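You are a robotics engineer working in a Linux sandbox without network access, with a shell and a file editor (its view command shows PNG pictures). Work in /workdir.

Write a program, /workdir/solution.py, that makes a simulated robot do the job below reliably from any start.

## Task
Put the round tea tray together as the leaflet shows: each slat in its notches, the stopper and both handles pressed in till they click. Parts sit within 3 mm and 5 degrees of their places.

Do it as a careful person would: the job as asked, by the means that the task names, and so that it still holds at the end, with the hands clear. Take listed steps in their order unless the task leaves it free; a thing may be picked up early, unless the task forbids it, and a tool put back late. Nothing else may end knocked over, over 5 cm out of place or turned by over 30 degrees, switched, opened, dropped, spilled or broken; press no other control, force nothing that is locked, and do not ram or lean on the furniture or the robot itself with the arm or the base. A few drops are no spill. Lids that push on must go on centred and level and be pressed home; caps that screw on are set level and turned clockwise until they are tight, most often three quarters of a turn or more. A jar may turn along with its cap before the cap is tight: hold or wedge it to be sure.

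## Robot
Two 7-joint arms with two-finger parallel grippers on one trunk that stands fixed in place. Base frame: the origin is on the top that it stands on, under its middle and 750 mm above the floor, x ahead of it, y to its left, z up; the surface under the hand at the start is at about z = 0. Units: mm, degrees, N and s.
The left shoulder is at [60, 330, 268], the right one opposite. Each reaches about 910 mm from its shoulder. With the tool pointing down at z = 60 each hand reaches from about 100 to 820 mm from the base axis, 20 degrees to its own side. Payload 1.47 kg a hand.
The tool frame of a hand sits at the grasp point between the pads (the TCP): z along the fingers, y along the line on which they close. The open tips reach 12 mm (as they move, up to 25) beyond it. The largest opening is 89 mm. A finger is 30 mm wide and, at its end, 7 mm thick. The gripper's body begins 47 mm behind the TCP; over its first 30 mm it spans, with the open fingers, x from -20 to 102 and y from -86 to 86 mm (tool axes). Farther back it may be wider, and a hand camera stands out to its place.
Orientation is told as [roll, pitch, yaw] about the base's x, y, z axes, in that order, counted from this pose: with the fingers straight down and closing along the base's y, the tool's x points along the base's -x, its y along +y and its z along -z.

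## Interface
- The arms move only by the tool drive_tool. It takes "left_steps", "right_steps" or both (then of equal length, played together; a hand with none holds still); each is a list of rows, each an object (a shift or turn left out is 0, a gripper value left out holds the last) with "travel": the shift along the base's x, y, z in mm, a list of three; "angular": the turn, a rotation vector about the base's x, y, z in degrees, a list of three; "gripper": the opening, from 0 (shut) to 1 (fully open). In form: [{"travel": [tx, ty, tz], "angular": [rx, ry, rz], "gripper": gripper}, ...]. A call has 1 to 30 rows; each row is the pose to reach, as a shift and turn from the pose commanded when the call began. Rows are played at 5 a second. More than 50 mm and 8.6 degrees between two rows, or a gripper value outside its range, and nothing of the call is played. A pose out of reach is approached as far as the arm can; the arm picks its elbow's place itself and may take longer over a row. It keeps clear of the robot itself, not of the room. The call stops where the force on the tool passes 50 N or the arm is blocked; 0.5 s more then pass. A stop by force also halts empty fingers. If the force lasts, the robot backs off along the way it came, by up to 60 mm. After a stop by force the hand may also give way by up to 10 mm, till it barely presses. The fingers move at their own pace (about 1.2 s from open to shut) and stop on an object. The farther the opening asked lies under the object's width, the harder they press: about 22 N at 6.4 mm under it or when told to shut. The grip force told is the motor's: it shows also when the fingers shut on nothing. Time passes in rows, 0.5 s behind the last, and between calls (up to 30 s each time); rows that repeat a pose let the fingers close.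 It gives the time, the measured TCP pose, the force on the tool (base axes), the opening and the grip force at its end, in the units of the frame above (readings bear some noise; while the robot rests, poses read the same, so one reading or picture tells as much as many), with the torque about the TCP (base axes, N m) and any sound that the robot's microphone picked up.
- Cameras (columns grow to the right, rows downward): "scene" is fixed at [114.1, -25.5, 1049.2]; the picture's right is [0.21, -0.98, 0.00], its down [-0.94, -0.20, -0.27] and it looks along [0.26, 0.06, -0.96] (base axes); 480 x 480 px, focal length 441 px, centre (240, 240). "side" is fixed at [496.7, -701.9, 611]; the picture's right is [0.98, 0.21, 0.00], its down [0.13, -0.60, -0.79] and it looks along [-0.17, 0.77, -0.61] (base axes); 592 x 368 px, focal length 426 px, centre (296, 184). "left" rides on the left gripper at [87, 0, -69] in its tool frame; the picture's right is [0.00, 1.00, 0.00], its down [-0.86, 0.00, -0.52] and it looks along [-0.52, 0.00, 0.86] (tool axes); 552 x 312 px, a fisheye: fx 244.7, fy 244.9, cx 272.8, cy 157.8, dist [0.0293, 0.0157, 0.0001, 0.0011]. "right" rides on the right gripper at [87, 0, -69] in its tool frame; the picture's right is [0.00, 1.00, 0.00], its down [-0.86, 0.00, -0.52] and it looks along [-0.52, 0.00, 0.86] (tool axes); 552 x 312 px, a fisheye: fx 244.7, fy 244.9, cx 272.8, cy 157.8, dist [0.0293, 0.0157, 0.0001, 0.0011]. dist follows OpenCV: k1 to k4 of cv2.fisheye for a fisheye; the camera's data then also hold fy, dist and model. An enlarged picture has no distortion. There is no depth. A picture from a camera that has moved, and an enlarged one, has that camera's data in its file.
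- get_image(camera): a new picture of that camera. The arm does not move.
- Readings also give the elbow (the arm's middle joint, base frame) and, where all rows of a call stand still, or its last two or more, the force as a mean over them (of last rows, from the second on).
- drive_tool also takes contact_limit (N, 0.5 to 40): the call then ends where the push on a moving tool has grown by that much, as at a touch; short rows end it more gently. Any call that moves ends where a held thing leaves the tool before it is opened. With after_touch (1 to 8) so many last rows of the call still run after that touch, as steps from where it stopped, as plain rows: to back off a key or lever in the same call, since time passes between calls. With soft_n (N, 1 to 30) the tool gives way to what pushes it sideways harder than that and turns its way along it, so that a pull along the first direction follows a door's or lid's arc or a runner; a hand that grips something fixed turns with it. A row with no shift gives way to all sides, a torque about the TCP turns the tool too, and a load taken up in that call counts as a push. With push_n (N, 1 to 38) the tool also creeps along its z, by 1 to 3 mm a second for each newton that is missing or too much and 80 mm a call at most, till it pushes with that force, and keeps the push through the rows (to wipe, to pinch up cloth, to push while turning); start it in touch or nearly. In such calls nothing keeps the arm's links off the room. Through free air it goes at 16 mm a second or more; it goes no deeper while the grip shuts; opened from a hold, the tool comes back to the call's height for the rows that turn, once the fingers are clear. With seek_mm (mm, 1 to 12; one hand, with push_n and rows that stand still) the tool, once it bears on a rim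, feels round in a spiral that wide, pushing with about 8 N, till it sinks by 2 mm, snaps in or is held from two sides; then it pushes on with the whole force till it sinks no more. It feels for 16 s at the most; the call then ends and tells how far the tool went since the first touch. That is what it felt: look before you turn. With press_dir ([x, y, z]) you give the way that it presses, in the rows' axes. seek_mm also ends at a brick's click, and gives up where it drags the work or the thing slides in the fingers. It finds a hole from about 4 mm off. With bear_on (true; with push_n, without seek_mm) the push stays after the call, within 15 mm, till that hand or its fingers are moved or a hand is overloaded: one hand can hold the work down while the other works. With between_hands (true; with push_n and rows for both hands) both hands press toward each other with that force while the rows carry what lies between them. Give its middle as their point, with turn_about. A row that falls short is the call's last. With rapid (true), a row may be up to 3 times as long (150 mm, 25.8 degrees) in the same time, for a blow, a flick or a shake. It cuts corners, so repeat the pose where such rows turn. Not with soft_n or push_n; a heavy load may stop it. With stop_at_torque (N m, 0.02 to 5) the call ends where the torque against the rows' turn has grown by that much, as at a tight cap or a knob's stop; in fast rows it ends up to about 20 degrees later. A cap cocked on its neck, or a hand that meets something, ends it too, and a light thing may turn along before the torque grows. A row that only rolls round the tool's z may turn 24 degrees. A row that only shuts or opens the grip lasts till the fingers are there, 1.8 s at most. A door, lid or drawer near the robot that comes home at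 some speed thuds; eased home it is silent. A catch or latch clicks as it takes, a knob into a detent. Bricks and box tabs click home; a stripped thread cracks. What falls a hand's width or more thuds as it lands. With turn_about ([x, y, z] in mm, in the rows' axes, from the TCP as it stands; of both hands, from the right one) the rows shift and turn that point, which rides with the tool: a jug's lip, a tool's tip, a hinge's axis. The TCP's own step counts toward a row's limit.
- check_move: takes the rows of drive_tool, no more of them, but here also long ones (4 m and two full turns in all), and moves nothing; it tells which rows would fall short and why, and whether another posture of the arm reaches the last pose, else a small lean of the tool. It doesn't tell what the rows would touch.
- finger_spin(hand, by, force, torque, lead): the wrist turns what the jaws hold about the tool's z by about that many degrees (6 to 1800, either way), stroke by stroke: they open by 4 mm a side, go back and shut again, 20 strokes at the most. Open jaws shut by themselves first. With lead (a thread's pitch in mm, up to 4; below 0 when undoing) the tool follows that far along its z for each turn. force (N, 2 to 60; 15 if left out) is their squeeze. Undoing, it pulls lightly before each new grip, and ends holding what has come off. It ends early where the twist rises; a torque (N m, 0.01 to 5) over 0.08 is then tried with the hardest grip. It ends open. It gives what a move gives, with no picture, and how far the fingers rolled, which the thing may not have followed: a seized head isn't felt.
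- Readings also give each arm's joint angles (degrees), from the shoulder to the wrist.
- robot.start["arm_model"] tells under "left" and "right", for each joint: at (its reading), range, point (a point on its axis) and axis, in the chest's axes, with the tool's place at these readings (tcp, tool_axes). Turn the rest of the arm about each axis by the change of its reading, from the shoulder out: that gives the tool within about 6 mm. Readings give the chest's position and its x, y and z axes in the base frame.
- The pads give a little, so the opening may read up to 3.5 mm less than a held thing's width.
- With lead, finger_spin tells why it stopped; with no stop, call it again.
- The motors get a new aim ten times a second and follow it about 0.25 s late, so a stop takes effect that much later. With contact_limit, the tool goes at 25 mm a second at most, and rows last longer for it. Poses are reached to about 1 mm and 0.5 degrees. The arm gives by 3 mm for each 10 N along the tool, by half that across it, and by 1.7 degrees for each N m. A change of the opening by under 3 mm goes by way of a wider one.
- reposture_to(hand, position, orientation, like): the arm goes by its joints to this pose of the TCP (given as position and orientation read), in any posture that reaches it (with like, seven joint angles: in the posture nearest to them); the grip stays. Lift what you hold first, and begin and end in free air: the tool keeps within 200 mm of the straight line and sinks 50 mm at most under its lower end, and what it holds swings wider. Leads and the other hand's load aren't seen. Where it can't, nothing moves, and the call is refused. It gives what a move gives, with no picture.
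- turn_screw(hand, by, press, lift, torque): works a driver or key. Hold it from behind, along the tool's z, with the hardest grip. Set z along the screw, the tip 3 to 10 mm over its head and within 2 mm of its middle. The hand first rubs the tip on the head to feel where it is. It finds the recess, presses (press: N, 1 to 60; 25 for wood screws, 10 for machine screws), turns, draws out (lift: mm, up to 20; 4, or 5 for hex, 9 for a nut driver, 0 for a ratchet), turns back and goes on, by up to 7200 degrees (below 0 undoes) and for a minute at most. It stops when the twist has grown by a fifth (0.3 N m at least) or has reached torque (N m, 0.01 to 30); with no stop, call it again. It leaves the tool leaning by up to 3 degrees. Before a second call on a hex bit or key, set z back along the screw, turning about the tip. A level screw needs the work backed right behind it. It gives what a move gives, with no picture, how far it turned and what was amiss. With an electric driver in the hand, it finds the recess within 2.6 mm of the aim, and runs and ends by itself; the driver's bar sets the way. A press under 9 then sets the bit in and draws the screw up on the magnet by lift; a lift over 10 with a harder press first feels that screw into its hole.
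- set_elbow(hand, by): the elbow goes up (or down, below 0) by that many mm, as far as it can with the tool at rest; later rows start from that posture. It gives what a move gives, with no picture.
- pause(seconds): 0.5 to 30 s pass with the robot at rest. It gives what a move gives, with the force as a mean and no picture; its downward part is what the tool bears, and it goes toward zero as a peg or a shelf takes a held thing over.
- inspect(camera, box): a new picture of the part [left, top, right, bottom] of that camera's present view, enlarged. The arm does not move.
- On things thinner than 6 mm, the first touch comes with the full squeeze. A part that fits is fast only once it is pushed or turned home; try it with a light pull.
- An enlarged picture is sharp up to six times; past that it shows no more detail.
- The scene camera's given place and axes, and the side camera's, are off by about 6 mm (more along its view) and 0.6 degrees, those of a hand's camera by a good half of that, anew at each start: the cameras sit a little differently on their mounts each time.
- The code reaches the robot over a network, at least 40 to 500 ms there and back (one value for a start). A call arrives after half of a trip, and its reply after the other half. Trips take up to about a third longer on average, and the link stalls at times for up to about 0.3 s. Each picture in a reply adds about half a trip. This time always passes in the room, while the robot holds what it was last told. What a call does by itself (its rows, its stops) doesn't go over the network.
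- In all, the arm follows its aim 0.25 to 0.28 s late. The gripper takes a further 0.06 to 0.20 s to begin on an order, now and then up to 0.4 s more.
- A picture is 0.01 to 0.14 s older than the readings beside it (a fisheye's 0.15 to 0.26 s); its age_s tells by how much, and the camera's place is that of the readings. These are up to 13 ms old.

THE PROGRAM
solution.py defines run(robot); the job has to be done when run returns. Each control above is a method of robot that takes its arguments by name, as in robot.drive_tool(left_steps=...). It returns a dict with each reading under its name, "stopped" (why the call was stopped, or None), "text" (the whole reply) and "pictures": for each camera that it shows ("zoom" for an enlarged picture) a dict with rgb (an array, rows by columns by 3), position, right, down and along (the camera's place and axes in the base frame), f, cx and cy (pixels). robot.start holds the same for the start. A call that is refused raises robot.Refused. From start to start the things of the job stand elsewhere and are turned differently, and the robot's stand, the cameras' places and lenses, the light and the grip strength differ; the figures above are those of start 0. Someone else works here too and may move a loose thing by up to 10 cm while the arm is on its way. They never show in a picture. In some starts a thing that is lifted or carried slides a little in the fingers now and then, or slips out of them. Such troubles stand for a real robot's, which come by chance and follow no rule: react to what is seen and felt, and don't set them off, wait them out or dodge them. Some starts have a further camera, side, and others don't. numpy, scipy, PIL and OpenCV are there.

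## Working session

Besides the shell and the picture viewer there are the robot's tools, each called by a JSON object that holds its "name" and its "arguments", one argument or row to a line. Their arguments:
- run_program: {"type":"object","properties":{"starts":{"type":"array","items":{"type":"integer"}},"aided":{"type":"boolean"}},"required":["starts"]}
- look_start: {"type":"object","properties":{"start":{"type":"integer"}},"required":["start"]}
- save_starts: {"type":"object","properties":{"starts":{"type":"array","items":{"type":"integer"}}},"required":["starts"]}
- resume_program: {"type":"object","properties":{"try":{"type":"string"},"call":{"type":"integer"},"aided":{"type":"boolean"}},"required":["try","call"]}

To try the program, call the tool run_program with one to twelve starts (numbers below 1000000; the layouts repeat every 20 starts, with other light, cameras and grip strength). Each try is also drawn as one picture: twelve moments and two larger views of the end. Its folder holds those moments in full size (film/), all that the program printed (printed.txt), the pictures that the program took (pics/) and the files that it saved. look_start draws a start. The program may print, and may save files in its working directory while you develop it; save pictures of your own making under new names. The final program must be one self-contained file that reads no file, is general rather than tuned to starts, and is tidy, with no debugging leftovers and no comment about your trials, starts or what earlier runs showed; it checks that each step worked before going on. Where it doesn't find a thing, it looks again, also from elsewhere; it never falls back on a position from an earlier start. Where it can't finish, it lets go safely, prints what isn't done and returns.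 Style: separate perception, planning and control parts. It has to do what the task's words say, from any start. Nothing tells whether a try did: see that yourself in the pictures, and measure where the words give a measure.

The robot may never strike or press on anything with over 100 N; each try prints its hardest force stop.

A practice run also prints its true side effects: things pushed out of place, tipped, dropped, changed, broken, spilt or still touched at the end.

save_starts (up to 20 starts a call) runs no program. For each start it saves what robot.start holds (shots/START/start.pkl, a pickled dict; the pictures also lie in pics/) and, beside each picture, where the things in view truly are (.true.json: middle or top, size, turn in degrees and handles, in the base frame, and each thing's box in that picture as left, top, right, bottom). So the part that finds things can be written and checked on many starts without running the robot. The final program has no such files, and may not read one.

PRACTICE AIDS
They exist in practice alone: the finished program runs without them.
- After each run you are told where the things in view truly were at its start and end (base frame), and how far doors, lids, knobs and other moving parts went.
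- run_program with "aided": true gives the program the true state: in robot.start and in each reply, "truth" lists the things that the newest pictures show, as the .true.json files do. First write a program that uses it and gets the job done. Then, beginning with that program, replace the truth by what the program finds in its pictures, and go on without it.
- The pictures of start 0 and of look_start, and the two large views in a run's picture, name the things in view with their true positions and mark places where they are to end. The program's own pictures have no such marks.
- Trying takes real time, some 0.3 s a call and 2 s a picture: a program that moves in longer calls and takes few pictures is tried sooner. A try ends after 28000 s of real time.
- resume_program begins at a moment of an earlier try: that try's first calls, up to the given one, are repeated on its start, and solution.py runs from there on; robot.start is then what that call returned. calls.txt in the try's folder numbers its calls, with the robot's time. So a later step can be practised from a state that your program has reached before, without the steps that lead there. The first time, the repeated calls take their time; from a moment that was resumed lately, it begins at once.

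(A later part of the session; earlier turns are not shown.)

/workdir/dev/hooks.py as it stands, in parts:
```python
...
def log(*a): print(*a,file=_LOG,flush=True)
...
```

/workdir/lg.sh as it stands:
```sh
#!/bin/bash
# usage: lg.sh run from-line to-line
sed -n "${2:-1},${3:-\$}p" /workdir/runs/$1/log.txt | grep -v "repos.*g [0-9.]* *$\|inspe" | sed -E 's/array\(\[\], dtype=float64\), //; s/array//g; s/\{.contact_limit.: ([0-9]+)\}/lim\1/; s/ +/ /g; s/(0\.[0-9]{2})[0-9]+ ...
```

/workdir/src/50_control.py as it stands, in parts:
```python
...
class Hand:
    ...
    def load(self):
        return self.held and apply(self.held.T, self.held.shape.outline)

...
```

View /workdir/runs/014_start214/film.png

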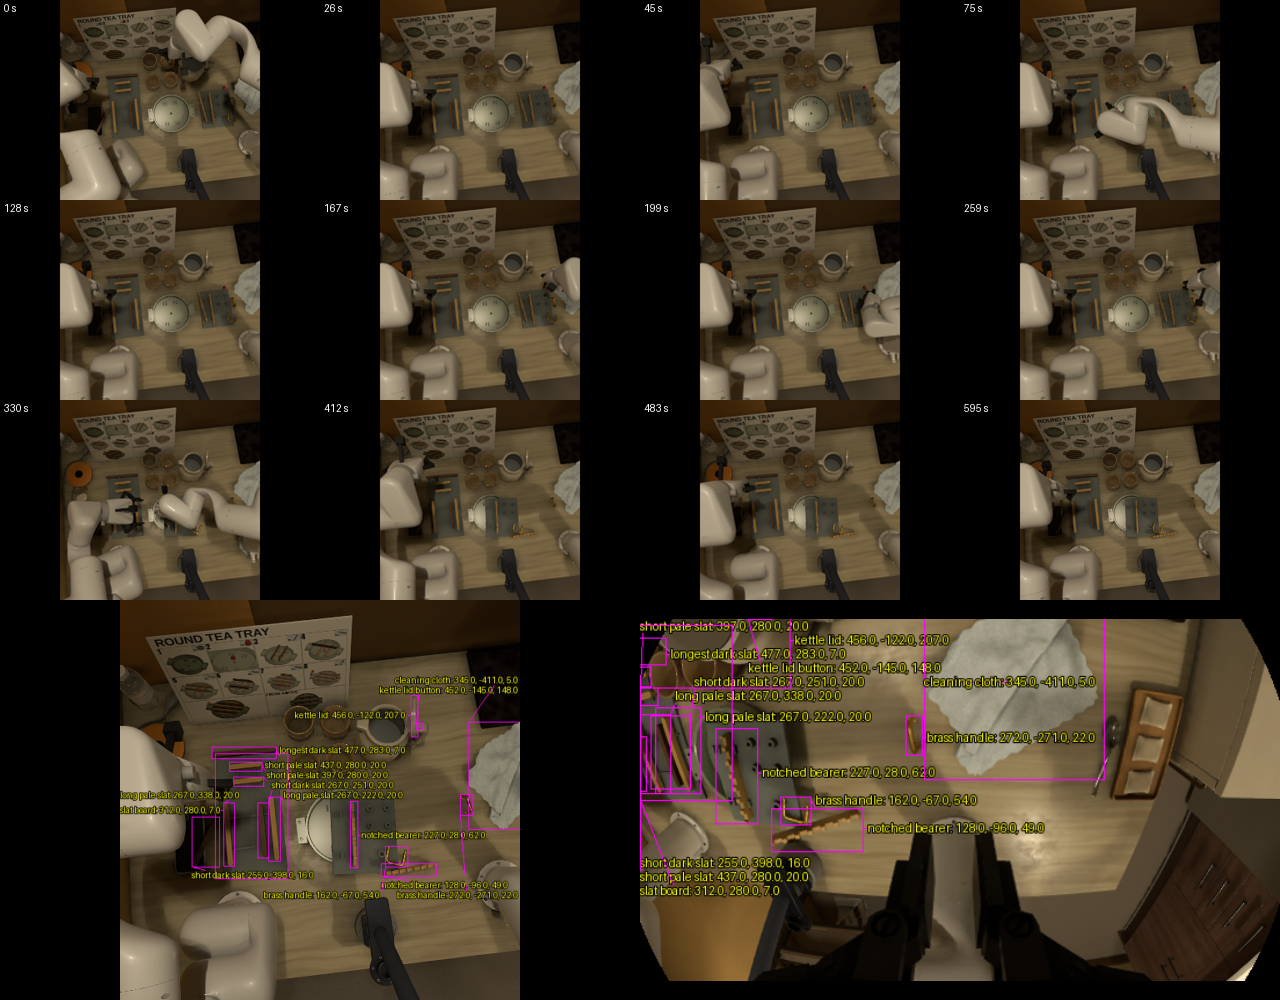

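```bash
cd /workdir && grep -n "== fill\|SETBACK gr\|SETBACK ins" runs/014_start214/log.txt | cut -c1-100 | head -3; grep -A12 "spot_parts" runs/014_start214/log.txt | grep "stopper\|bearer\|handle" | head -5 | cut -c1-200; ./lg.sh 014_start214 83 330 | grep -v "^== \(find\|recov\|exam\|pick\)\|SETBACK pick" | head -90
```

```text
83:== fill stopper[ 0.  0. 15.]  [real 286 cpu 38]
100:   SETBACK grasp Setback the fingers met something on the way down
120:   SETBACK grasp Setback the fingers met something on the way down
 spot_parts [6, 12, 18, 25, 31, 37] bearer [ 266.7 -112.1   20.5] yaw 7.7 pitch -0.4 roll -0.3 s 0.78 l 575 17.5s
 spot_parts [6, 12, 18, 25, 31, 37] bearer [ 253.2 -157.4   22.9] yaw -0.4 pitch 1.3 roll 1.8 s 0.75 l 603 17.5s
 spot_parts [6, 12, 18, 25, 31, 37] stopper [ 353.6 -244.7   12.1] yaw -88.2 pitch 1.6 roll 33.2 s 0.73 l 89 17.5s
 spot_parts [6, 12, 18, 25, 31, 37] handle [ 272.2 -271.8   22.3] yaw 6.9 pitch -0.4 roll -0.3 s 0.80 l 260 17.5s
 spot_parts [6, 12, 18, 25, 31, 37] handle [ 194.3 -254.2   13.8] yaw -106.7 pitch -14.3 roll 86.6 s 0.77 l 234 17.5s
== fill stopper[0. 0. 15.]
 m_part [66, 68] stopper [354.2 -244.1 11.7] yaw -102.4 pitch -10.4 roll 36.2 s 0.72 l 73
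 #69 r (2, 0.25) -> [348.2, -239.8, 97.1] F [-0.2, -0.2, 0.2] o 23.6 
== grasp right T [337.6 -244.3 34.7] yaw -166.4 pitch -14.6 roll -172.0 grip (14, 1.2100000000000002, [-0.4, 0.7, 28.3]) stopper[354.2 -244.1 11.7]
 fit in grasp [71] stopper [352.3 -244.1 11.7] yaw -103.8 pitch -10.7 roll 34.5 s 0.80 l 68 from [354.2 -244.1 11.7] yaw -102.4 pitch -10.4 roll 36.2
 fit in grasp [66, 68, 71] stopper [353.6 -244. 10.6] yaw -101.1 pitch -8.7 roll 35.0 s 0.73 l 71 from [354.2 -244.1 11.7] yaw -102.4 pitch -10.4 roll 36.2
 #72 r (6, [12.7, -3.6, -47.1]) lim5 -> [333.3, -243.3, 47.7] F [0.0, -0.5, 0.0] o 23.6 
 #73 r (11, [3.9, -1.1, -13.4]) lim3 -> [336.0, -243.4, 38.1] F [0.4, 0.7, 1.6] o 23.6 row 9 : TOUCH 
 SETBACK grasp Setback the fingers met something on the way down
 #74 r (2, 0.30) -> [336.0, -243.5, 38.2] F [0.3, -0.6, 1.4] o 27.7 
 #75 r (9, [-16.5, 4.6, 57.5]) lim8 -> [319.7, -239.6, 95.5] F [0.1, 0.4, -0.3] o 27.7 
 #76 r (2, [0., 0., 1.]) lim8 -> [320.0, -239.6, 96.5] F [-0.6, -0.3, 0.4] o 27.7 
 m_part [78, 80] stopper [353.8 -244.1 10.6] yaw -54.7 pitch 22.4 roll 29.4 s 0.71 l 72
 #81 r (2, 0.25) -> [349.0, -239.0, 97.1] F [-0.5, 0.2, -0.8] o 22.5 
== grasp right T [337.8 -244.2 32.9] yaw -139.1 pitch -13.3 roll -156.9 grip (14, 0.56, [0., 0.4, 27.4]) stopper[353.8 -244.1 10.6]
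 fit in grasp [83] stopper [353.8 -243.9 10.6] yaw -59.7 pitch 19.6 roll 31.6 s 0.78 l 64 from [353.8 -244.1 10.6] yaw -54.7 pitch 22.4 roll 29.4
 fit in grasp [78, 80, 83] stopper [353.8 -244. 10.6] yaw -58.7 pitch 20.4 roll 31.6 s 0.73 l 70 from [353.8 -244.1 10.6] yaw -54.7 pitch 22.4 roll 29.4
 #84 r (7, [23.9, -9., -51.3]) lim5 -> [330.3, -240.9, 50.7] F [0.4, 0.6, 0.7] o 22.5 row 7 : TOUCH 
 SETBACK grasp Setback the fingers met something on the way down
 #85 r (2, 0.29) -> [330.6, -241.0, 50.9] F [1.0, -1.6, 0.6] o 26.4 
 #86 r (9, [-25., 9.5, 53.7]) lim8 -> [305.7, -232.2, 102.9] F [-1.0, -0.3, -0.4] o 26.4 
 #87 r (2, [0., 0., 1.]) lim8 -> [306.0, -232.0, 103.8] F [0.1, 0.1, -0.4] o 26.4 
 m_part [89, 91] stopper [353.6 -243.6 11.] yaw -58.1 pitch 25.0 roll 32.3 s 0.72 l 73
 #92 r (2, 0.25) -> [348.7, -239.2, 96.1] F [0.0, 0.1, 0.7] o 23.5 
== grasp right T [336.1 -242.6 32.1] yaw -115.8 pitch -0.2 roll -142.6 grip (14, 0.56, [-0.2, 0.4, 27.4]) stopper[353.6 -243.6 11.]
 fit in grasp [94] stopper [353.1 -243.8 10.9] yaw -60.1 pitch 22.1 roll 32.4 s 0.79 l 65 from [353.6 -243.6 11.] yaw -58.1 pitch 25.0 roll 32.3
 fit in grasp [89, 91, 94] stopper [353.4 -243.6 10.6] yaw -58.6 pitch 23.4 roll 32.0 s 0.74 l 70 from [353.6 -243.6 11.] yaw -58.1 pitch 25.0 roll 32.3
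 #95 r (8, [35.6, -17.1, -52.2]) lim5 -> [325.1, -238.1, 47.8] F [-1.1, -0.3, 0.5] o 23.5 row 8 : TOUCH 
 SETBACK grasp Setback the fingers met something on the way down
 #96 r (2, 0.30) -> [325.3, -238.1, 48.1] F [1.1, -1.5, 1.4] o 26.9 
 #97 r (9, [-32.9, 15.7, 47.6]) lim8 -> [292.1, -222.9, 95.4] F [-0.3, -1.1, -0.5] o 27.0 
 #98 r (2, [0., 0., 1.]) lim8 -> [292.3, -221.8, 96.3] F [-0.2, -0.7, 0.3] o 27.0 
 m_part [100, 102] stopper [353.4 -243. 10.9] yaw -57.3 pitch 29.2 roll 31.5 s 0.74 l 74
 #103 r (2, 0.25) -> [348.4, -238.5, 96.4] F [0.3, -0.4, 0.2] o 23.1 
== grasp right T [337.3 -237.7 34.5] yaw -150.0 pitch 4.8 roll -150.7 grip (14, 3.4225000000000003, [0., 5., 28.6]) stopper[353.4 -243. 10.9]
 fit in grasp [107] stopper [352.2 -242. 10.9] yaw -60.8 pitch 34.8 roll 27.7 s 0.80 l 68 from [353.4 -243. 10.9] yaw -57.3 pitch 29.2 roll 31.5
 fit in grasp [100, 102, 107] stopper [353. -242.8 10.1] yaw -57.4 pitch 29.3 roll 31.4 s 0.75 l 69 from [353.4 -243. 10.9] yaw -57.3 pitch 29.2 roll 31.5
 #108 r (7, [9.9, -25.9, -50.]) lim5 -> [332.5, -229.9, 47.5] F [0.2, 0.1, 1.8] o 23.1 row 7 : TOUCH 
 SETBACK grasp Setback the fingers met something on the way down
 #109 r (2, 0.30) -> [332.6, -230.0, 47.7] F [0.1, -1.0, 0.7] o 26.7 
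 #110 r (9, [-10.9, 27.6, 52.1]) lim8 -> [322.2, -201.5, 98.6] F [-0.1, -0.6, -0.2] o 27.2 
 #111 r (2, [0., 0., 1.]) lim8 -> [322.3, -202.7, 99.3] F [-1.1, 0.3, 0.3] o 27.2 
 m_part [115, 117] stopper [353.2 -243. 10.4] yaw -81.4 pitch 13.3 roll 41.2 s 0.72 l 73
 #118 r (2, 0.25) -> [348.2, -238.1, 96.5] F [-0.1, 0.3, 0.4] o 22.8 
== grasp right T [339.9 -243.1 36.5] yaw 166.5 pitch 1.5 roll 173.0 grip (14, 4.840000000000001, [4.1, 7.2, 28.1]) stopper[353.2 -243. 10.4]
 fit in grasp [120] stopper [353.2 -242.5 10.5] yaw -82.7 pitch 12.6 roll 41.0 s 0.94 l 70 from [353.2 -243. 10.4] yaw -81.4 pitch 13.3 roll 41.2
 fit in grasp [115, 117, 120] stopper [353.2 -242.8 10.4] yaw -83.1 pitch 11.5 roll 41.3 s 0.79 l 73 from [353.2 -243. 10.4] yaw -81.4 pitch 13.3 roll 41.2
 #121 r (6, [0.2, 5.3, -40.8]) lim5 -> [340.9, -245.7, 50.5] F [-0.5, 0.3, -0.5] o 22.8 
 #122 r (11, [0., 1.7, -13.9]) lim3 -> [340.1, -243.9, 36.9] F [0.6, -0.2, -0.7] o 22.8 
 #123 r (2, 0.0) -> [340.2, -243.9, 37.0] F [-0.8, 0.0, -0.2] o 14.3 
 #124 r (10, [0., 0., 65.]) lim8 -> [340.1, -243.6, 100.9] F [-0.5, -0.5, 0.1] o 14.3 
== line_up right stopper[0. 0. 15.]
 m_held [126] stopper [253. 49. 73.8] yaw -150.1 pitch 0.6 roll 1.8 s 0.92 l 34
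 check_held [] stopper [252.7 48.9 74.7] yaw -150.0 pitch -0.1 roll 0.1 s 0.86 l 33
 held [-13.5 0.3 26.6] yaw -112.6 pitch -20.3 roll -140.1 14
 m_tub [126] [252.2 49.1 0.1] yaw 0.2 pitch 0.0 roll -0.0 s 0.85 l 513
== insert right stopper[0. 0. 15.] [251.9 40.8 43.6] yaw 90.0 pitch 44.0 roll -179.9
 #127 r (2, [-0.2, -0.2, 0.2]) -> [252.1, 40.3, 103.3] F [0.2, -0.2, 0.2] o 14.3 
 #128 r (10, [0., 0., -49.8]) lim4 -> [251.9, 39.9, 53.3] F [0.5, -0.1, 0.0] o 14.3 
 #129 r (16, [0., 0., -14.]) lim6 -> [251.3, 41.3, 46.6] F [-0.3, 0.9, -0.3] o 13.9 row 11 : TOUCH 
 #130 r (6, [0., 0., -2.5]) -> [251.8, 40.9, 43.8] F [-1.1, 1.9, -1.5] o 13.9 {'heard': 'snap'}
 #131 r (12, [0., 0., -10.2]) lim18 -> [252.0, 40.6, 43.6] F [-1.1, -0.5, 0.2] o 13.9 row 8 : TOUCH 
 #132 r (2, 0.25) -> [252.1, 40.8, 43.7] F [-0.1, 0.6, 0.1] o 22.6 
 #133 r (6, [0., -17.4, 18.]) lim6 -> [252.4, 23.2, 61.5] F [0.2, 0.2, -0.2] o 22.6 
 #134 r (3, [0., 0., 35.]) -> [252.3, 24.1, 96.9] F [-1.3, -0.3, 0.2] o 22.6 
== confirm right stopper[0. 0. 15.]
 m_tub [135, 137] [252.3 49.5 0.1] yaw 0.1 pitch 0.0 roll -0.0 s 0.88 l 570
 m_fitted [135, 137] stopper [252.2 49.4 14.7] yaw 1.3 pitch 1.1 roll 1.4 s 0.95 l 70
== fill bearer[0. 26.3 22.]
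 m_part [139, 141] bearer [266.4 -111.2 20.6] yaw 7.5 pitch -0.5 roll 0.8 s 0.80 l 550
 #142 r (2, 0.19) -> [284.7, -116.1, 155.3] F [-0.2, -0.4, -0.6] o 16.3 
== grasp right T [266.6 -111.5 43.1] yaw 7.5 pitch -0.5 roll -179.2 grip (8, 0.0, [0., 0., 22.6]) bearer[266.4 -111.2 20.6]
 fit in grasp [144] bearer [266.1 -111.5 20.8] yaw 7.4 pitch 1.9 roll 0.2 s 0.76 l 681 from [266.4 -111.2 20.6] yaw 7.5 pitch -0.5 roll 0.8
 fit in grasp [139, 141, 144] bearer [266.3 -111.3 20.4] yaw 7.5 pitch -0.5 roll 0.9 s 0.77 l 578 from [266.4 -111.2 20.6] yaw 7.5 pitch -0.5 roll 0.8
 #145 r (5, [-0.3, 0.3, -32.1]) lim5 -> [266.8, -111.4, 57.5] F [-0.4, -0.5, -0.6] o 16.3 
 #146 r (11, [-0.1, 0.2, -14.]) lim3 -> [267.0, -111.0, 43.8] F [0.1, 0.0, -0.6] o 16.3 
 #147 r (2, 0.0) -> [267.1, -110.9, 43.9] F [0.5, 0.6, -0.4] o 7.9 
 #148 r (9, [0., 0., 56.1]) lim8 -> [267.2, -112.9, 98.8] F [-0.2, 0.8, -3.4] o 8.2 
== line_up right bearer[0. 26.3 22.]
 m_held [150] bearer [252. 76.1 78.4] yaw 0.0 pitch 0.5 roll 1.6 s 0.79 l 295
 check_held [] bearer [251.9 76. 75.7] yaw 0.1 pitch -0.1 roll -0.3 s 0.64 l 309
 m_held [150, 152, 155] bearer [252.6 76. 77.2] yaw 0.5 pitch 1.0 roll 3.0 s 0.64 l 510
 held [0.4 -0. 22.] yaw -0.2 pitch -1.1 roll -176.7 8
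 m_tub [150] [251.9 49.4 0.1] yaw 0.1 pitch 0.0 roll -0.0 s 0.53 l 651
== insert right bearer[0. 26.3 22.] [252. 77. 44.1] yaw -0.1 pitch -1.0 roll 176.7
 #156 r (2, [-0.9, 1.1, 0.8]) -> [252.0, 77.3, 100.8] F [0.6, -0.5, -3.5] o 8.2 
 #157 r (8, [0., 0., -40.2]) lim4 -> [251.8, 78.5, 88.6] F [-0.6, -0.8, -2.5] o 8.1 row 4 : TOUCH 
 SETBACK insert Setback it met something above its place
 #158 r (2, [0., 0., 6.4]) lim8 -> [253.2, 77.4, 94.7] F [0.1, -0.1, -2.8] o 8.1 
== line_up right bearer[0. 26.3 22.]
```

```bash
cd /workdir && cat > dev/vw.py <<'EOF'
# usage: vw.py out size run:call ...   montage of the program's pictures
import sys,pickle,cv2,numpy as np
size=int(sys.argv[2]); ims=[]
for a in sys.argv[3:]:
    r,c=a.split(':')
    for k in c.split(','):
        d=pickle.load(open(f'/workdir/runs/{r}/v/{k}.pkl','rb')); im=cv2.imdecode(d[0]['rgb'],1)[...,::-1]
        im=np.clip(255*(im/np.percentile(im,99.5))**0.7,0,255).astype(np.uint8)
        s=size/max(im.shape[:2]); im=cv2.resize(im,None,fx=s,fy=s,interpolation=cv2.INTER_AREA); t=np.zeros((size,size,3),np.uint8); t[:im.shape[0],:im.shape[1]]=im[:size,:size]
        cv2.putText(t,f'{r[-3:]}:{k}',(4,16),0,.5,(0,255,255),1); ims.append(t)
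n=max(1,min(1500//size,len(ims)))
ims+= [np.zeros_like(ims[0])]*(-len(ims)%n)
cv2.imwrite(sys.argv[1],np.vstack([np.hstack(ims[k:k+n]) for k in range(0,len(ims),n)]))
EOF
python dev/vw.py /tmp/a.png 500 014_start214:139,141,144,66,68,71
```

```text
(no output)
```

View /tmp/a.png

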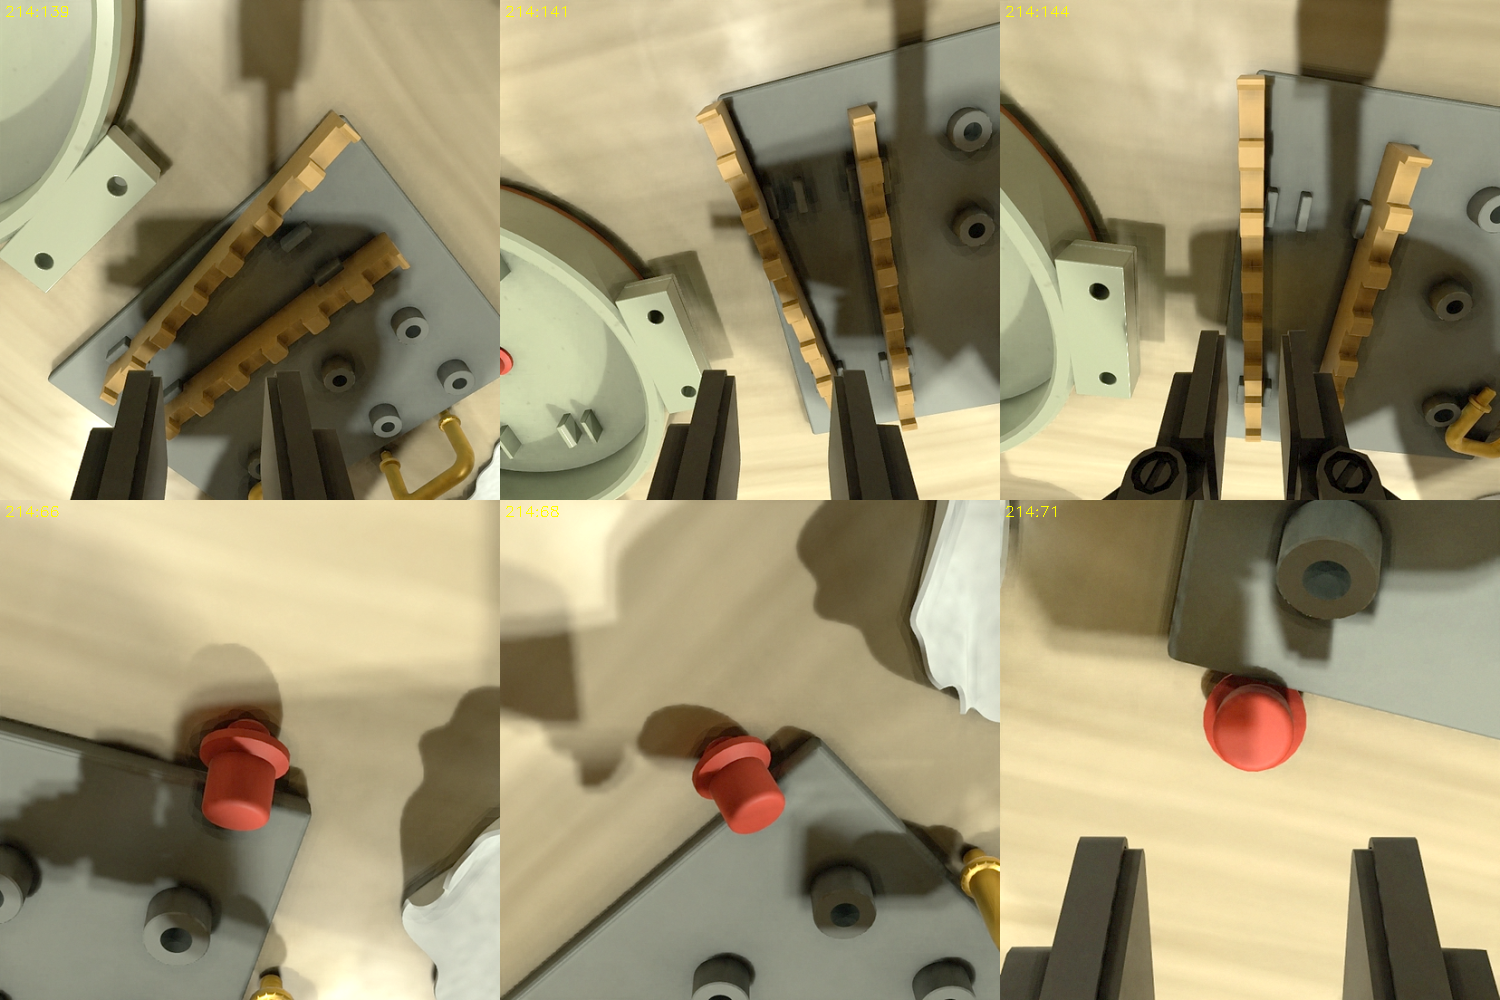

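```bash
cd /workdir && cat > f.sh <<'EOF'
#!/bin/bash
# usage: f.sh run pattern nth count  : condensed log from the nth match of pattern
n=$(grep -n "$2" /workdir/runs/$1/log.txt | sed -n "${3:-1}p" | cut -d: -f1)
/workdir/lg.sh $1 $n 99999 | grep -v "^== \(find\|recov\|exam\|pick\|confirm\|line_up\)\|SETBACK \(pick\|line_up\)\|fit in grasp \[[0-9]*\]" | sed -E 's/ from \[.*//' | head -${4:-40}
EOF
chmod +x f.sh; ./f.sh 014_start206 "== fill bearer" 1 36; ./f.sh 014_start202 "== fill handle" 2 42
```

```text
== fill bearer[0. 26.3 22.]
 m_part [127, 129] bearer [299.9 -40.4 5.] yaw 0.1 pitch 0.5 roll -92.4 s 0.78 l 817
 #130 r (2, 0.37) -> [318.3, -44.4, 142.3] F [-0.6, -0.4, 0.2] o 33.7 
== grasp right T [253.7 -39.5 27.3] yaw 0.1 pitch 0.5 roll 177.6 grip (24, 0.0, [-46., -22.7, 0.]) bearer[299.9 -40.4 5.]
 fit in grasp [127, 129, 132] bearer [299.8 -40.4 5.1] yaw 0.2 pitch 0.6 roll -91.6 s 0.76 l 724
 #133 r (6, [0.3, -2., -48.]) lim5 -> [253.8, -39.5, 41.5] F [0.0, 0.6, -0.1] o 33.7 
 #134 r (11, [0.1, -0.6, -14.]) lim3 -> [253.5, -39.1, 39.8] F [-0.2, 0.5, -0.6] o 33.7 row 4 : TOUCH 
 SETBACK grasp Setback the fingers met something on the way down
 #135 r (2, 0.42) -> [253.5, -39.2, 39.7] F [-0.5, -0.2, -0.6] o 37.4 
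 #136 r (9, [-0.5, 2.5, 59.9]) lim8 -> [253.0, -36.9, 100.2] F [0.2, 0.2, 0.5] o 37.4 
 #137 r (2, [0., 0., 1.]) lim8 -> [253.1, -36.8, 101.1] F [-0.4, -0.3, -0.1] o 37.4 
 m_part [139, 141] bearer [299.8 -40.3 5.1] yaw 0.1 pitch 0.4 roll -92.6 s 0.77 l 779
 #142 r (2, 0.37) -> [317.7, -43.4, 139.8] F [0.2, -0.5, -0.8] o 32.7 
== grasp right T [253.7 -39.3 27.5] yaw -179.9 pitch -0.4 roll -177.4 grip (24, 0.0, [-46., -22.7, 0.]) bearer[299.8 -40.3 5.1]
 fit in grasp [139, 141, 144] bearer [299.9 -40.3 4.5] yaw 0.0 pitch 0.1 roll -90.8 s 0.74 l 769
 #145 r (6, [0.4, -2.2, -48.5]) lim5 -> [254.3, -38.6, 41.1] F [-0.4, -0.2, -0.7] o 32.7 
 #146 r (11, [0.1, -0.6, -14.]) lim3 -> [254.3, -38.6, 39.7] F [0.1, -0.2, 0.2] o 32.7 row 3 : TOUCH 
 SETBACK grasp Setback the fingers met something on the way down
 #147 r (2, 0.40) -> [252.9, -38.6, 39.5] F [-0.1, 0.0, -0.1] o 36.2 
 #148 r (9, [-0.4, 2.8, 59.9]) lim8 -> [253.3, -35.9, 100.3] F [-0.3, -0.2, -0.1] o 36.2 
 #149 r (2, [0., 0., 1.]) lim8 -> [252.9, -35.9, 101.0] F [0.3, 0.3, 0.6] o 36.2 
 m_part [151, 153] bearer [299.9 -40.2 5.1] yaw 0.1 pitch 0.3 roll -92.6 s 0.77 l 780
 #154 r (2, 0.37) -> [317.6, -43.0, 139.9] F [-0.5, 0.0, -1.1] o 33.5 
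== grasp right T [346. -39. 30.3] yaw 179.7 pitch 9.7 roll -177.3 grip (24, 0.25, [46.2, -25., 0.]) bearer[299.9 -40.2 5.1]
 fit in grasp [151, 153, 156] bearer [299.9 -40.3 5.] yaw 0.1 pitch 0.3 roll -91.9 s 0.74 l 709
 #157 r (6, [-8.2, -2.2, -47.6]) lim5 -> [348.3, -38.3, 44.0] F [0.9, -1.7, 0.7] o 32.8 
 #158 r (11, [-2.4, -0.6, -13.8]) lim3 -> [347.2, -38.8, 41.7] F [-0.1, -1.4, 1.1] o 33.2 row 4 : TOUCH 
 SETBACK grasp Setback the fingers met something on the way down
 #159 r (2, 0.41) -> [347.4, -40.0, 41.6] F [-0.2, -3.3, 0.8] o 36.7 
 #160 r (9, [10.1, 2.7, 59.1]) lim8 -> [357.7, -35.6, 100.8] F [0.8, -0.3, -0.6] o 36.9 
 #161 r (2, [0., 0., 1.]) lim8 -> [357.6, -35.7, 101.7] F [-0.9, 0.9, -0.6] o 36.9 
 m_part [163, 165] bearer [299.9 -40.3 5.2] yaw 0.1 pitch 0.2 roll -92.7 s 0.77 l 771
 #166 r (2, 0.37) -> [317.2, -43.0, 139.9] F [-0.4, 0.4, -0.7] o 33.2 
== grasp right T [231.8 -39.3 27.6] yaw 0.1 pitch 0.2 roll 177.3 grip (24, 1.4666666666666666, [-68., -22.7, 0.]) bearer[299.9 -40.3 5.2]
 fit in grasp [163, 165, 168] bearer [299.7 -40.6 5.1] yaw 0.2 pitch 0.3 roll -91.3 s 0.75 l 700
 #169 r (6, [0., -2.6, -47.9]) lim5 -> [231.2, -40.0, 41.9] F [-0.6, -0.1, -0.5] o 33.2 
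== fill handle[0. -106.1 56.5]
 m_part [363, 365] handle [208.6 -241.9 10.5] yaw 153.9 pitch -10.9 roll 80.3 s 0.65 l 232
 #366 r (2, 0.66) -> [231.2, -247.5, 102.0] F [-0.4, -0.4, 0.4] o 59.7 
== grasp right T [210.6 -242.1 34.2] yaw 61.9 pitch -10.1 roll -173.0 grip (50, 1.0, [-6.3, 22.4, 4.6]) handle[208.6 -241.9 10.5]
 fit in grasp [363, 365, 368] handle [209. -241.8 11.] yaw 153.8 pitch -11.0 roll 80.0 s 0.65 l 229
 #369 r (6, [-8., -4.3, -43.1]) lim5 -> [211.9, -241.0, 48.5] F [0.0, -0.8, 0.6] o 59.7 
 #370 r (11, [-2.6, -1.3, -13.7]) lim3 -> [211.9, -241.8, 35.2] F [-0.3, -0.1, -0.5] o 59.7 row 11 : TOUCH 
 #371 r (2, [0.5, 0.3, 2.7]) -> [212.2, -241.1, 38.6] F [-0.8, 0.3, -0.3] o 59.7 
 #372 r (2, 0.0) -> [212.2, -241.1, 38.5] F [0.0, 0.1, 0.1] o 8.3 
 SETBACK grasp Setback the fingers did not close on it as they should
 #373 r (2, 0.13) -> [212.2, -241.1, 38.5] F [-0.5, 0.8, -0.3] o 12.0 
 #374 r (9, [11.3, 5.8, 58.6]) lim8 -> [223.7, -235.9, 95.9] F [0.1, 0.0, -0.3] o 12.0 
 #375 r (2, [0., 0., 1.]) lim8 -> [223.9, -235.7, 96.9] F [0.1, -0.2, 0.0] o 12.0 
 m_part [377, 379] handle [192. -231.1 8.5] yaw 147.6 pitch -4.2 roll 83.5 s 0.47 l 238
 #380 r (2, 0.66) -> [232.2, -245.6, 105.1] F [0.1, 0.4, -0.6] o 59.1 
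== grasp right T [194.7 -230.3 32.2] yaw -123.4 pitch 13.5 roll 174.3 grip (50, 1.0, [-3.5, 23.1, 4.8]) handle[192. -231.1 8.5]
 fit in grasp [377, 379, 382] handle [191.2 -230.6 9.1] yaw 149.7 pitch -8.4 roll 85.7 s 0.63 l 243
 #383 r (6, [-10.6, -6., -45.]) lim5 -> [196.5, -227.3, 46.2] F [0.0, 0.3, 0.0] o 59.1 
 #384 r (11, [-2.9, -1.9, -13.5]) lim3 -> [194.4, -229.4, 35.6] F [0.0, -0.5, 0.2] o 59.1 row 10 : TOUCH 
 #385 r (2, [0.6, 0.4, 2.7]) -> [194.8, -229.1, 38.7] F [-0.7, 0.4, -0.6] o 59.1 
 #386 r (2, 0.0) -> [194.8, -229.1, 38.6] F [0.4, 0.5, -0.5] o 0.0 
 SETBACK grasp Setback the fingers did not close on it as they should
 #387 r (2, 0.04) -> [194.8, -229.1, 38.5] F [-0.1, 0.3, 0.9] o 3.8 
 #388 r (9, [12.6, 8.3, 58.1]) lim8 -> [207.2, -221.9, 96.7] F [-0.5, -0.2, 0.1] o 3.8 
 #389 r (2, [0., 0., 1.]) lim8 -> [207.3, -221.8, 97.6] F [0.6, 0.1, 0.6] o 3.8 
 m_part [391, 393] None
== survey
 spot_parts [395, 397, 399, 402, 404, 406] handle [182.8 -210.7 15.9] yaw 156.2 pitch 4.0 roll 8.9 s 0.41 l 298
 m_part [409, 411] handle [176.7 -220.3 4.3] yaw 148.1 pitch 0.5 roll 90.7 s 0.64 l 243
 #412 r (2, 0.66) -> [206.8, -209.0, 110.1] F [1.1, 0.3, 0.7] o 59.6 
== grasp right T [179.5 -216.1 26.] yaw 58.2 pitch -10.7 roll -179.5 grip (50, 0.25, [0., 21.8, 4.8]) handle[176.7 -220.3 4.3]
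 fit in grasp [409, 411, 414] handle [177.2 -220.1 5.] yaw 148.3 pitch 0.2 roll 90.6 s 0.63 l 241
 #415 r (6, [-4.7, -7.3, -47.3]) lim5 -> [180.9, -213.6, 40.7] F [0.7, 0.6, 0.0] o 59.6 
 #416 r (11, [-1.5, -2.1, -13.8]) lim3 -> [181.1, -215.3, 31.9] F [0.1, -0.3, 0.8] o 59.6 row 8 : TOUCH 
 SETBACK grasp Setback the fingers met something on the way down
 #417 r (2, 0.71) -> [181.1, -215.3, 31.8] F [-0.2, 0.2, -0.3] o 63.6 
 #418 r (9, [6.3, 9.2, 59.]) lim8 -> [186.5, -205.4, 90.5] F [-1.0, -0.5, -0.4] o 63.6 
 #419 r (2, [0., 0., 1.]) lim8 -> [186.7, -205.3, 91.4] F [-0.5, -0.6, -0.8] o 63.6 
 m_part [421, 423] handle [176.6 -220.4 4.4] yaw 148.2 pitch 0.4 roll 90.5 s 0.65 l 243
 #424 r (2, 0.66) -> [201.1, -218.9, 98.6] F [0.5, 0.2, 0.4] o 58.4 
== grasp right T [179.4 -216.2 27.8] yaw -121.6 pitch 20.5 roll 179.6 grip (50, 1.0, [-0., 23.4, 4.9]) handle[176.6 -220.4 4.4]
 fit in grasp [421, 423, 426] handle [177. -220.5 4.9] yaw 148.6 pitch 0.1 roll 90.7 s 0.65 l 245
```

```bash
cd /workdir && python dev/vw.py /tmp/a.png 375 014_start206:127,129,132,156 014_start202:363,365,368,377,379,409,411,414
```

```text
(no output)
```

View /tmp/a.png

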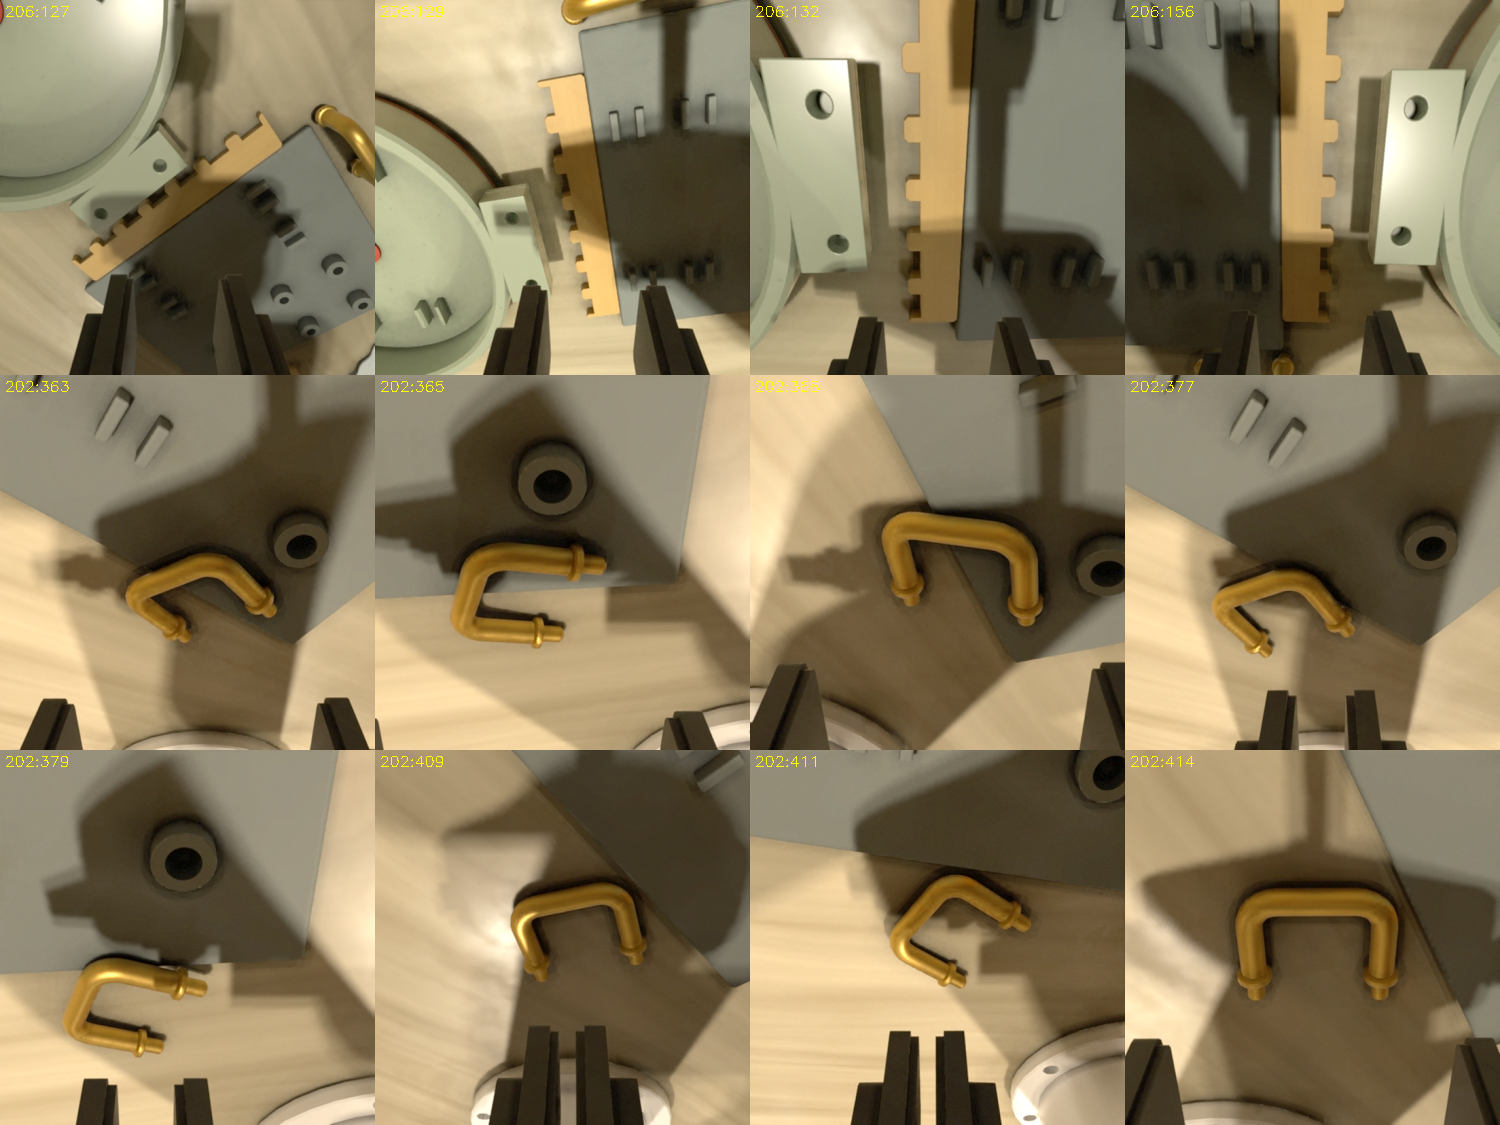

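```bash
cd /workdir && grep "spot_parts" runs/014_start212/log.txt | head -12 | grep slat | cut -c30-140; ./f.sh 014_start212 "== fill longest" 1 22 | grep -v "#"; ./f.sh 014_start217 "== fill handle" 1 45
```

```text
0, 36] longest dark slat [266.3 280.2  19.4] yaw 0.1 pitch 1.0 roll 2.0 s 0.84 l 468 15.1s
0, 36] long pale slat [264.9 338.5  16. ] yaw 0.6 pitch -1.5 roll -3.5 s 0.77 l 444 15.1s
0, 36] long pale slat [266.6 213.7  22.3] yaw 167.3 pitch 0.1 roll 2.7 s 0.73 l 555 15.1s
0, 36] short dark slat [320.6 399.1  14.7] yaw 33.3 pitch -2.6 roll 0.7 s 0.61 l 488 15.1s
0, 36] short dark slat [275.5 309.1  17. ] yaw 0.1 pitch -1.0 roll 2.0 s 0.51 l 409 15.1s
0, 36] short pale slat [509.8 230.7   9.2] yaw 164.1 pitch 1.5 roll -0.6 s 0.82 l 434 15.1s
0, 36] short pale slat [443.6 371.1   9.1] yaw 178.3 pitch 0.6 roll 1.0 s 0.71 l 432 15.1s
== fill longest dark slat[0. 0. 35.]
 m_part [180, 182] longest dark slat [251.4 309. 21.4] yaw -0.1 pitch -0.5 roll 2.1 s 0.48 l 573
 REFUSED reposture_to reposture_to was refused: it found no way there; nothing moved left [267. 306. 91.] [-30. -59. 50. 174. 45. 62. -24.] [11.5, -57.7, -0.3, 170.8, -0.5, 66.7, -54.3] [0.2
== grasp left T [252. 307.9 49.3] yaw 0.4 pitch -15.5 roll -177.8 grip (13, 0.56, [0.4, 0., 27.9]) longest dark slat[251.4 309. 21.4]
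 fit in grasp [180, 182, 186] longest dark slat [251.7 309.1 20.6] yaw -0.2 pitch -0.3 roll 2.0 s 0.46 l 553
 m_held [192] longest dark slat [250.9 49.9 65.7] yaw -89.2 pitch 2.9 roll -2.1 s 0.80 l 335
 check_held [] longest dark slat [251.4 49.4 71.] yaw -89.7 pitch 0.0 roll -0.2 s 0.68 l 283
 m_held [192, 194, 196] longest dark slat [251.4 50. 70.] yaw -89.4 pitch 0.1 roll -1.8 s 0.50 l 467
 held [7. -0.1 27.8] yaw -0.0 pitch -15.1 roll 178.3 13.0
 m_tub [192] [251.6 50.3 0.1] yaw -0.1 pitch 0.0 roll 0.0 s 0.88 l 201
== insert left longest dark slat[0. 0. 35.] [250.4 49.7 63.7] yaw -89.2 pitch -15.1 roll -178.2
== fill handle[0. 106.1 56.5]
 m_part [347, 349] handle [420.1 -337.7 10.3] yaw 33.7 pitch -0.2 roll 104.7 s 0.70 l 253
 #350 r (2, 0.66) -> [419.4, -336.4, 106.6] F [0.7, 0.4, 0.6] o 58.6 
== grasp right T [426. -346.4 30.] yaw -56.3 pitch -4.7 roll 179.8 grip (50, 0.25, [0., 21.8, 5.2]) handle[420.1 -337.7 10.3]
 fit in grasp [347, 349, 352] handle [420.4 -337.8 10.6] yaw 33.6 pitch 0.0 roll 103.7 s 0.73 l 249
 #353 r (6, [-1.8, 2.7, -41.9]) lim5 -> [427.4, -347.0, 44.5] F [0.1, -0.4, -0.4] o 58.6 
 #354 r (11, [-0.7, 0.9, -14.]) lim3 -> [426.3, -346.1, 30.8] F [-0.1, -0.1, -1.0] o 58.6 
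 #355 r (2, 0.0) -> [426.4, -346.1, 31.0] F [0.4, 0.3, -0.6] o 50.1 
 #356 r (9, [0., 0., 62.]) lim8 -> [426.7, -346.4, 92.0] F [0.3, -0.5, -0.9] o 50.1 
== pass_over right handle[0. 106.1 56.5]
 #357 l (2, 0.19) -> [310.0, 330.9, 338.2] F [0.1, 0.0, -1.0] o 17.2 
 m_held [362, 363] handle [290.2 -24.6 129.7] yaw -180.0 pitch 0.6 roll 51.5 s 0.74 l 193
 held [-9. 0.2 21.6] yaw -89.4 pitch -0.3 roll -78.2 50
 #364 l (4, [0.7, -25.1, -24.2]) -> [285.1, 34.1, 176.5] F [0.4, 0.9, -0.1] o 17.2 
 #365 l (5, [-0.2, -28.2, -22.4]) lim4 -> [285.2, 5.1, 153.5] F [-0.7, 0.5, -0.4] o 17.2 
 #366 l (9, [-0.1, -11., -8.7]) lim3 -> [285.3, -5.6, 145.8] F [-0.3, -0.3, 0.0] o 17.2 
 #367 l (2, 0.0) -> [285.6, -5.4, 145.3] F [0.9, 0.4, -0.4] o 7.7 
 #368 r (2, 0.66) -> [290.2, -35.5, 150.7] F [-0.1, 0.5, -0.4] o 59.2 
 #369 r (6, [-0., -19.2, 16.1]) lim6 -> [290.7, -54.6, 166.2] F [-1.2, 0.1, 0.0] o 59.2 
 #370 r (4, [-0., -38.3, 32.1]) -> [289.8, -93.3, 198.4] F [-0.2, -0.1, -0.5] o 59.2 
 m_held [373] handle [304.9 56.4 89.9] yaw 177.8 pitch -1.6 roll 1.5 s 0.63 l 104
 check_held [] handle [301.2 55.9 85.] yaw 179.5 pitch -0.1 roll 0.1 s 0.53 l 85
 held [3.9 0. 24.7] yaw -179.9 pitch -0.0 roll -180.0 8
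 m_tub [373] [304.6 -51.4 0.] yaw 1.6 pitch -0.0 roll 0.0 s 0.76 l 147
 m_tub [375, 377] [301.6 -50.1 -0.1] yaw -0.3 pitch -0.0 roll 0.0 s 0.79 l 518
 m_held [379] handle [304.6 56.6 90.] yaw 178.8 pitch 6.0 roll 1.0 s 0.65 l 99
 check_held [] handle [302. 56.5 85.9] yaw 179.5 pitch -0.2 roll -0.1 s 0.52 l 84
 m_held [379, 381, 383] handle [303.5 56.3 86.7] yaw 179.7 pitch -0.9 roll 0.7 s 0.62 l 71
 held [4.5 0.2 23.9] yaw -179.9 pitch 0.7 roll -179.2 8
 m_tub [379] [304.3 -50.2 -0.1] yaw 1.5 pitch -0.0 roll 0.0 s 0.80 l 150
 m_tub [386, 388] [301.6 -50.2 -0.2] yaw -0.3 pitch -0.0 roll 0.0 s 0.80 l 522
 m_held [390] handle [304.1 56.5 89.9] yaw 179.0 pitch 9.8 roll 0.8 s 0.66 l 99
 check_held [] handle [300.9 56.3 85.] yaw 180.0 pitch -0.0 roll 0.0 s 0.55 l 84
 m_held [390, 392] handle [301.4 56.6 85.1] yaw 179.9 pitch 0.1 roll -0.4 s 0.65 l 107
 held [4. -0.1 23.8] yaw -179.9 pitch 0.6 roll -179.7 8
 m_tub [390] [305.8 -50.6 -0.2] yaw 2.4 pitch -0.0 roll 0.0 s 0.75 l 138
 m_tub [395, 397] [301.8 -50.8 -0.3] yaw -0.3 pitch -0.0 roll 0.0 s 0.80 l 518
 m_held [399] handle [303.9 55.3 89.1] yaw 179.0 pitch 5.1 roll 0.4 s 0.64 l 101
 check_held [] handle [301.8 55.1 85.6] yaw 179.5 pitch 0.1 roll -0.1 s 0.54 l 86
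 held [3.7 -0. 23.8] yaw -179.7 pitch 0.6 roll -179.7 8
 m_tub [399] [304.1 -51.2 -0.3] yaw 1.6 pitch -0.0 roll 0.0 s 0.71 l 159
== insert left handle[0. 106.1 56.5] [298.2 54.8 80.1] yaw 1.2 pitch -0.6 roll -179.6
 #400 l (2, [-0.4, -0.3, 0.]) -> [298.6, 54.8, 109.4] F [0.7, 0.6, 0.0] o 7.7 
 #401 l (5, [0., 0., -18.3]) lim4 -> [298.3, 55.1, 90.7] F [0.1, 0.4, -0.9] o 7.7 
 #402 l (17, [0., 0., -15.]) lim6 -> [298.7, 55.1, 87.7] F [0.5, 0.1, 0.9] o 7.7 row 7 : TOUCH 
```

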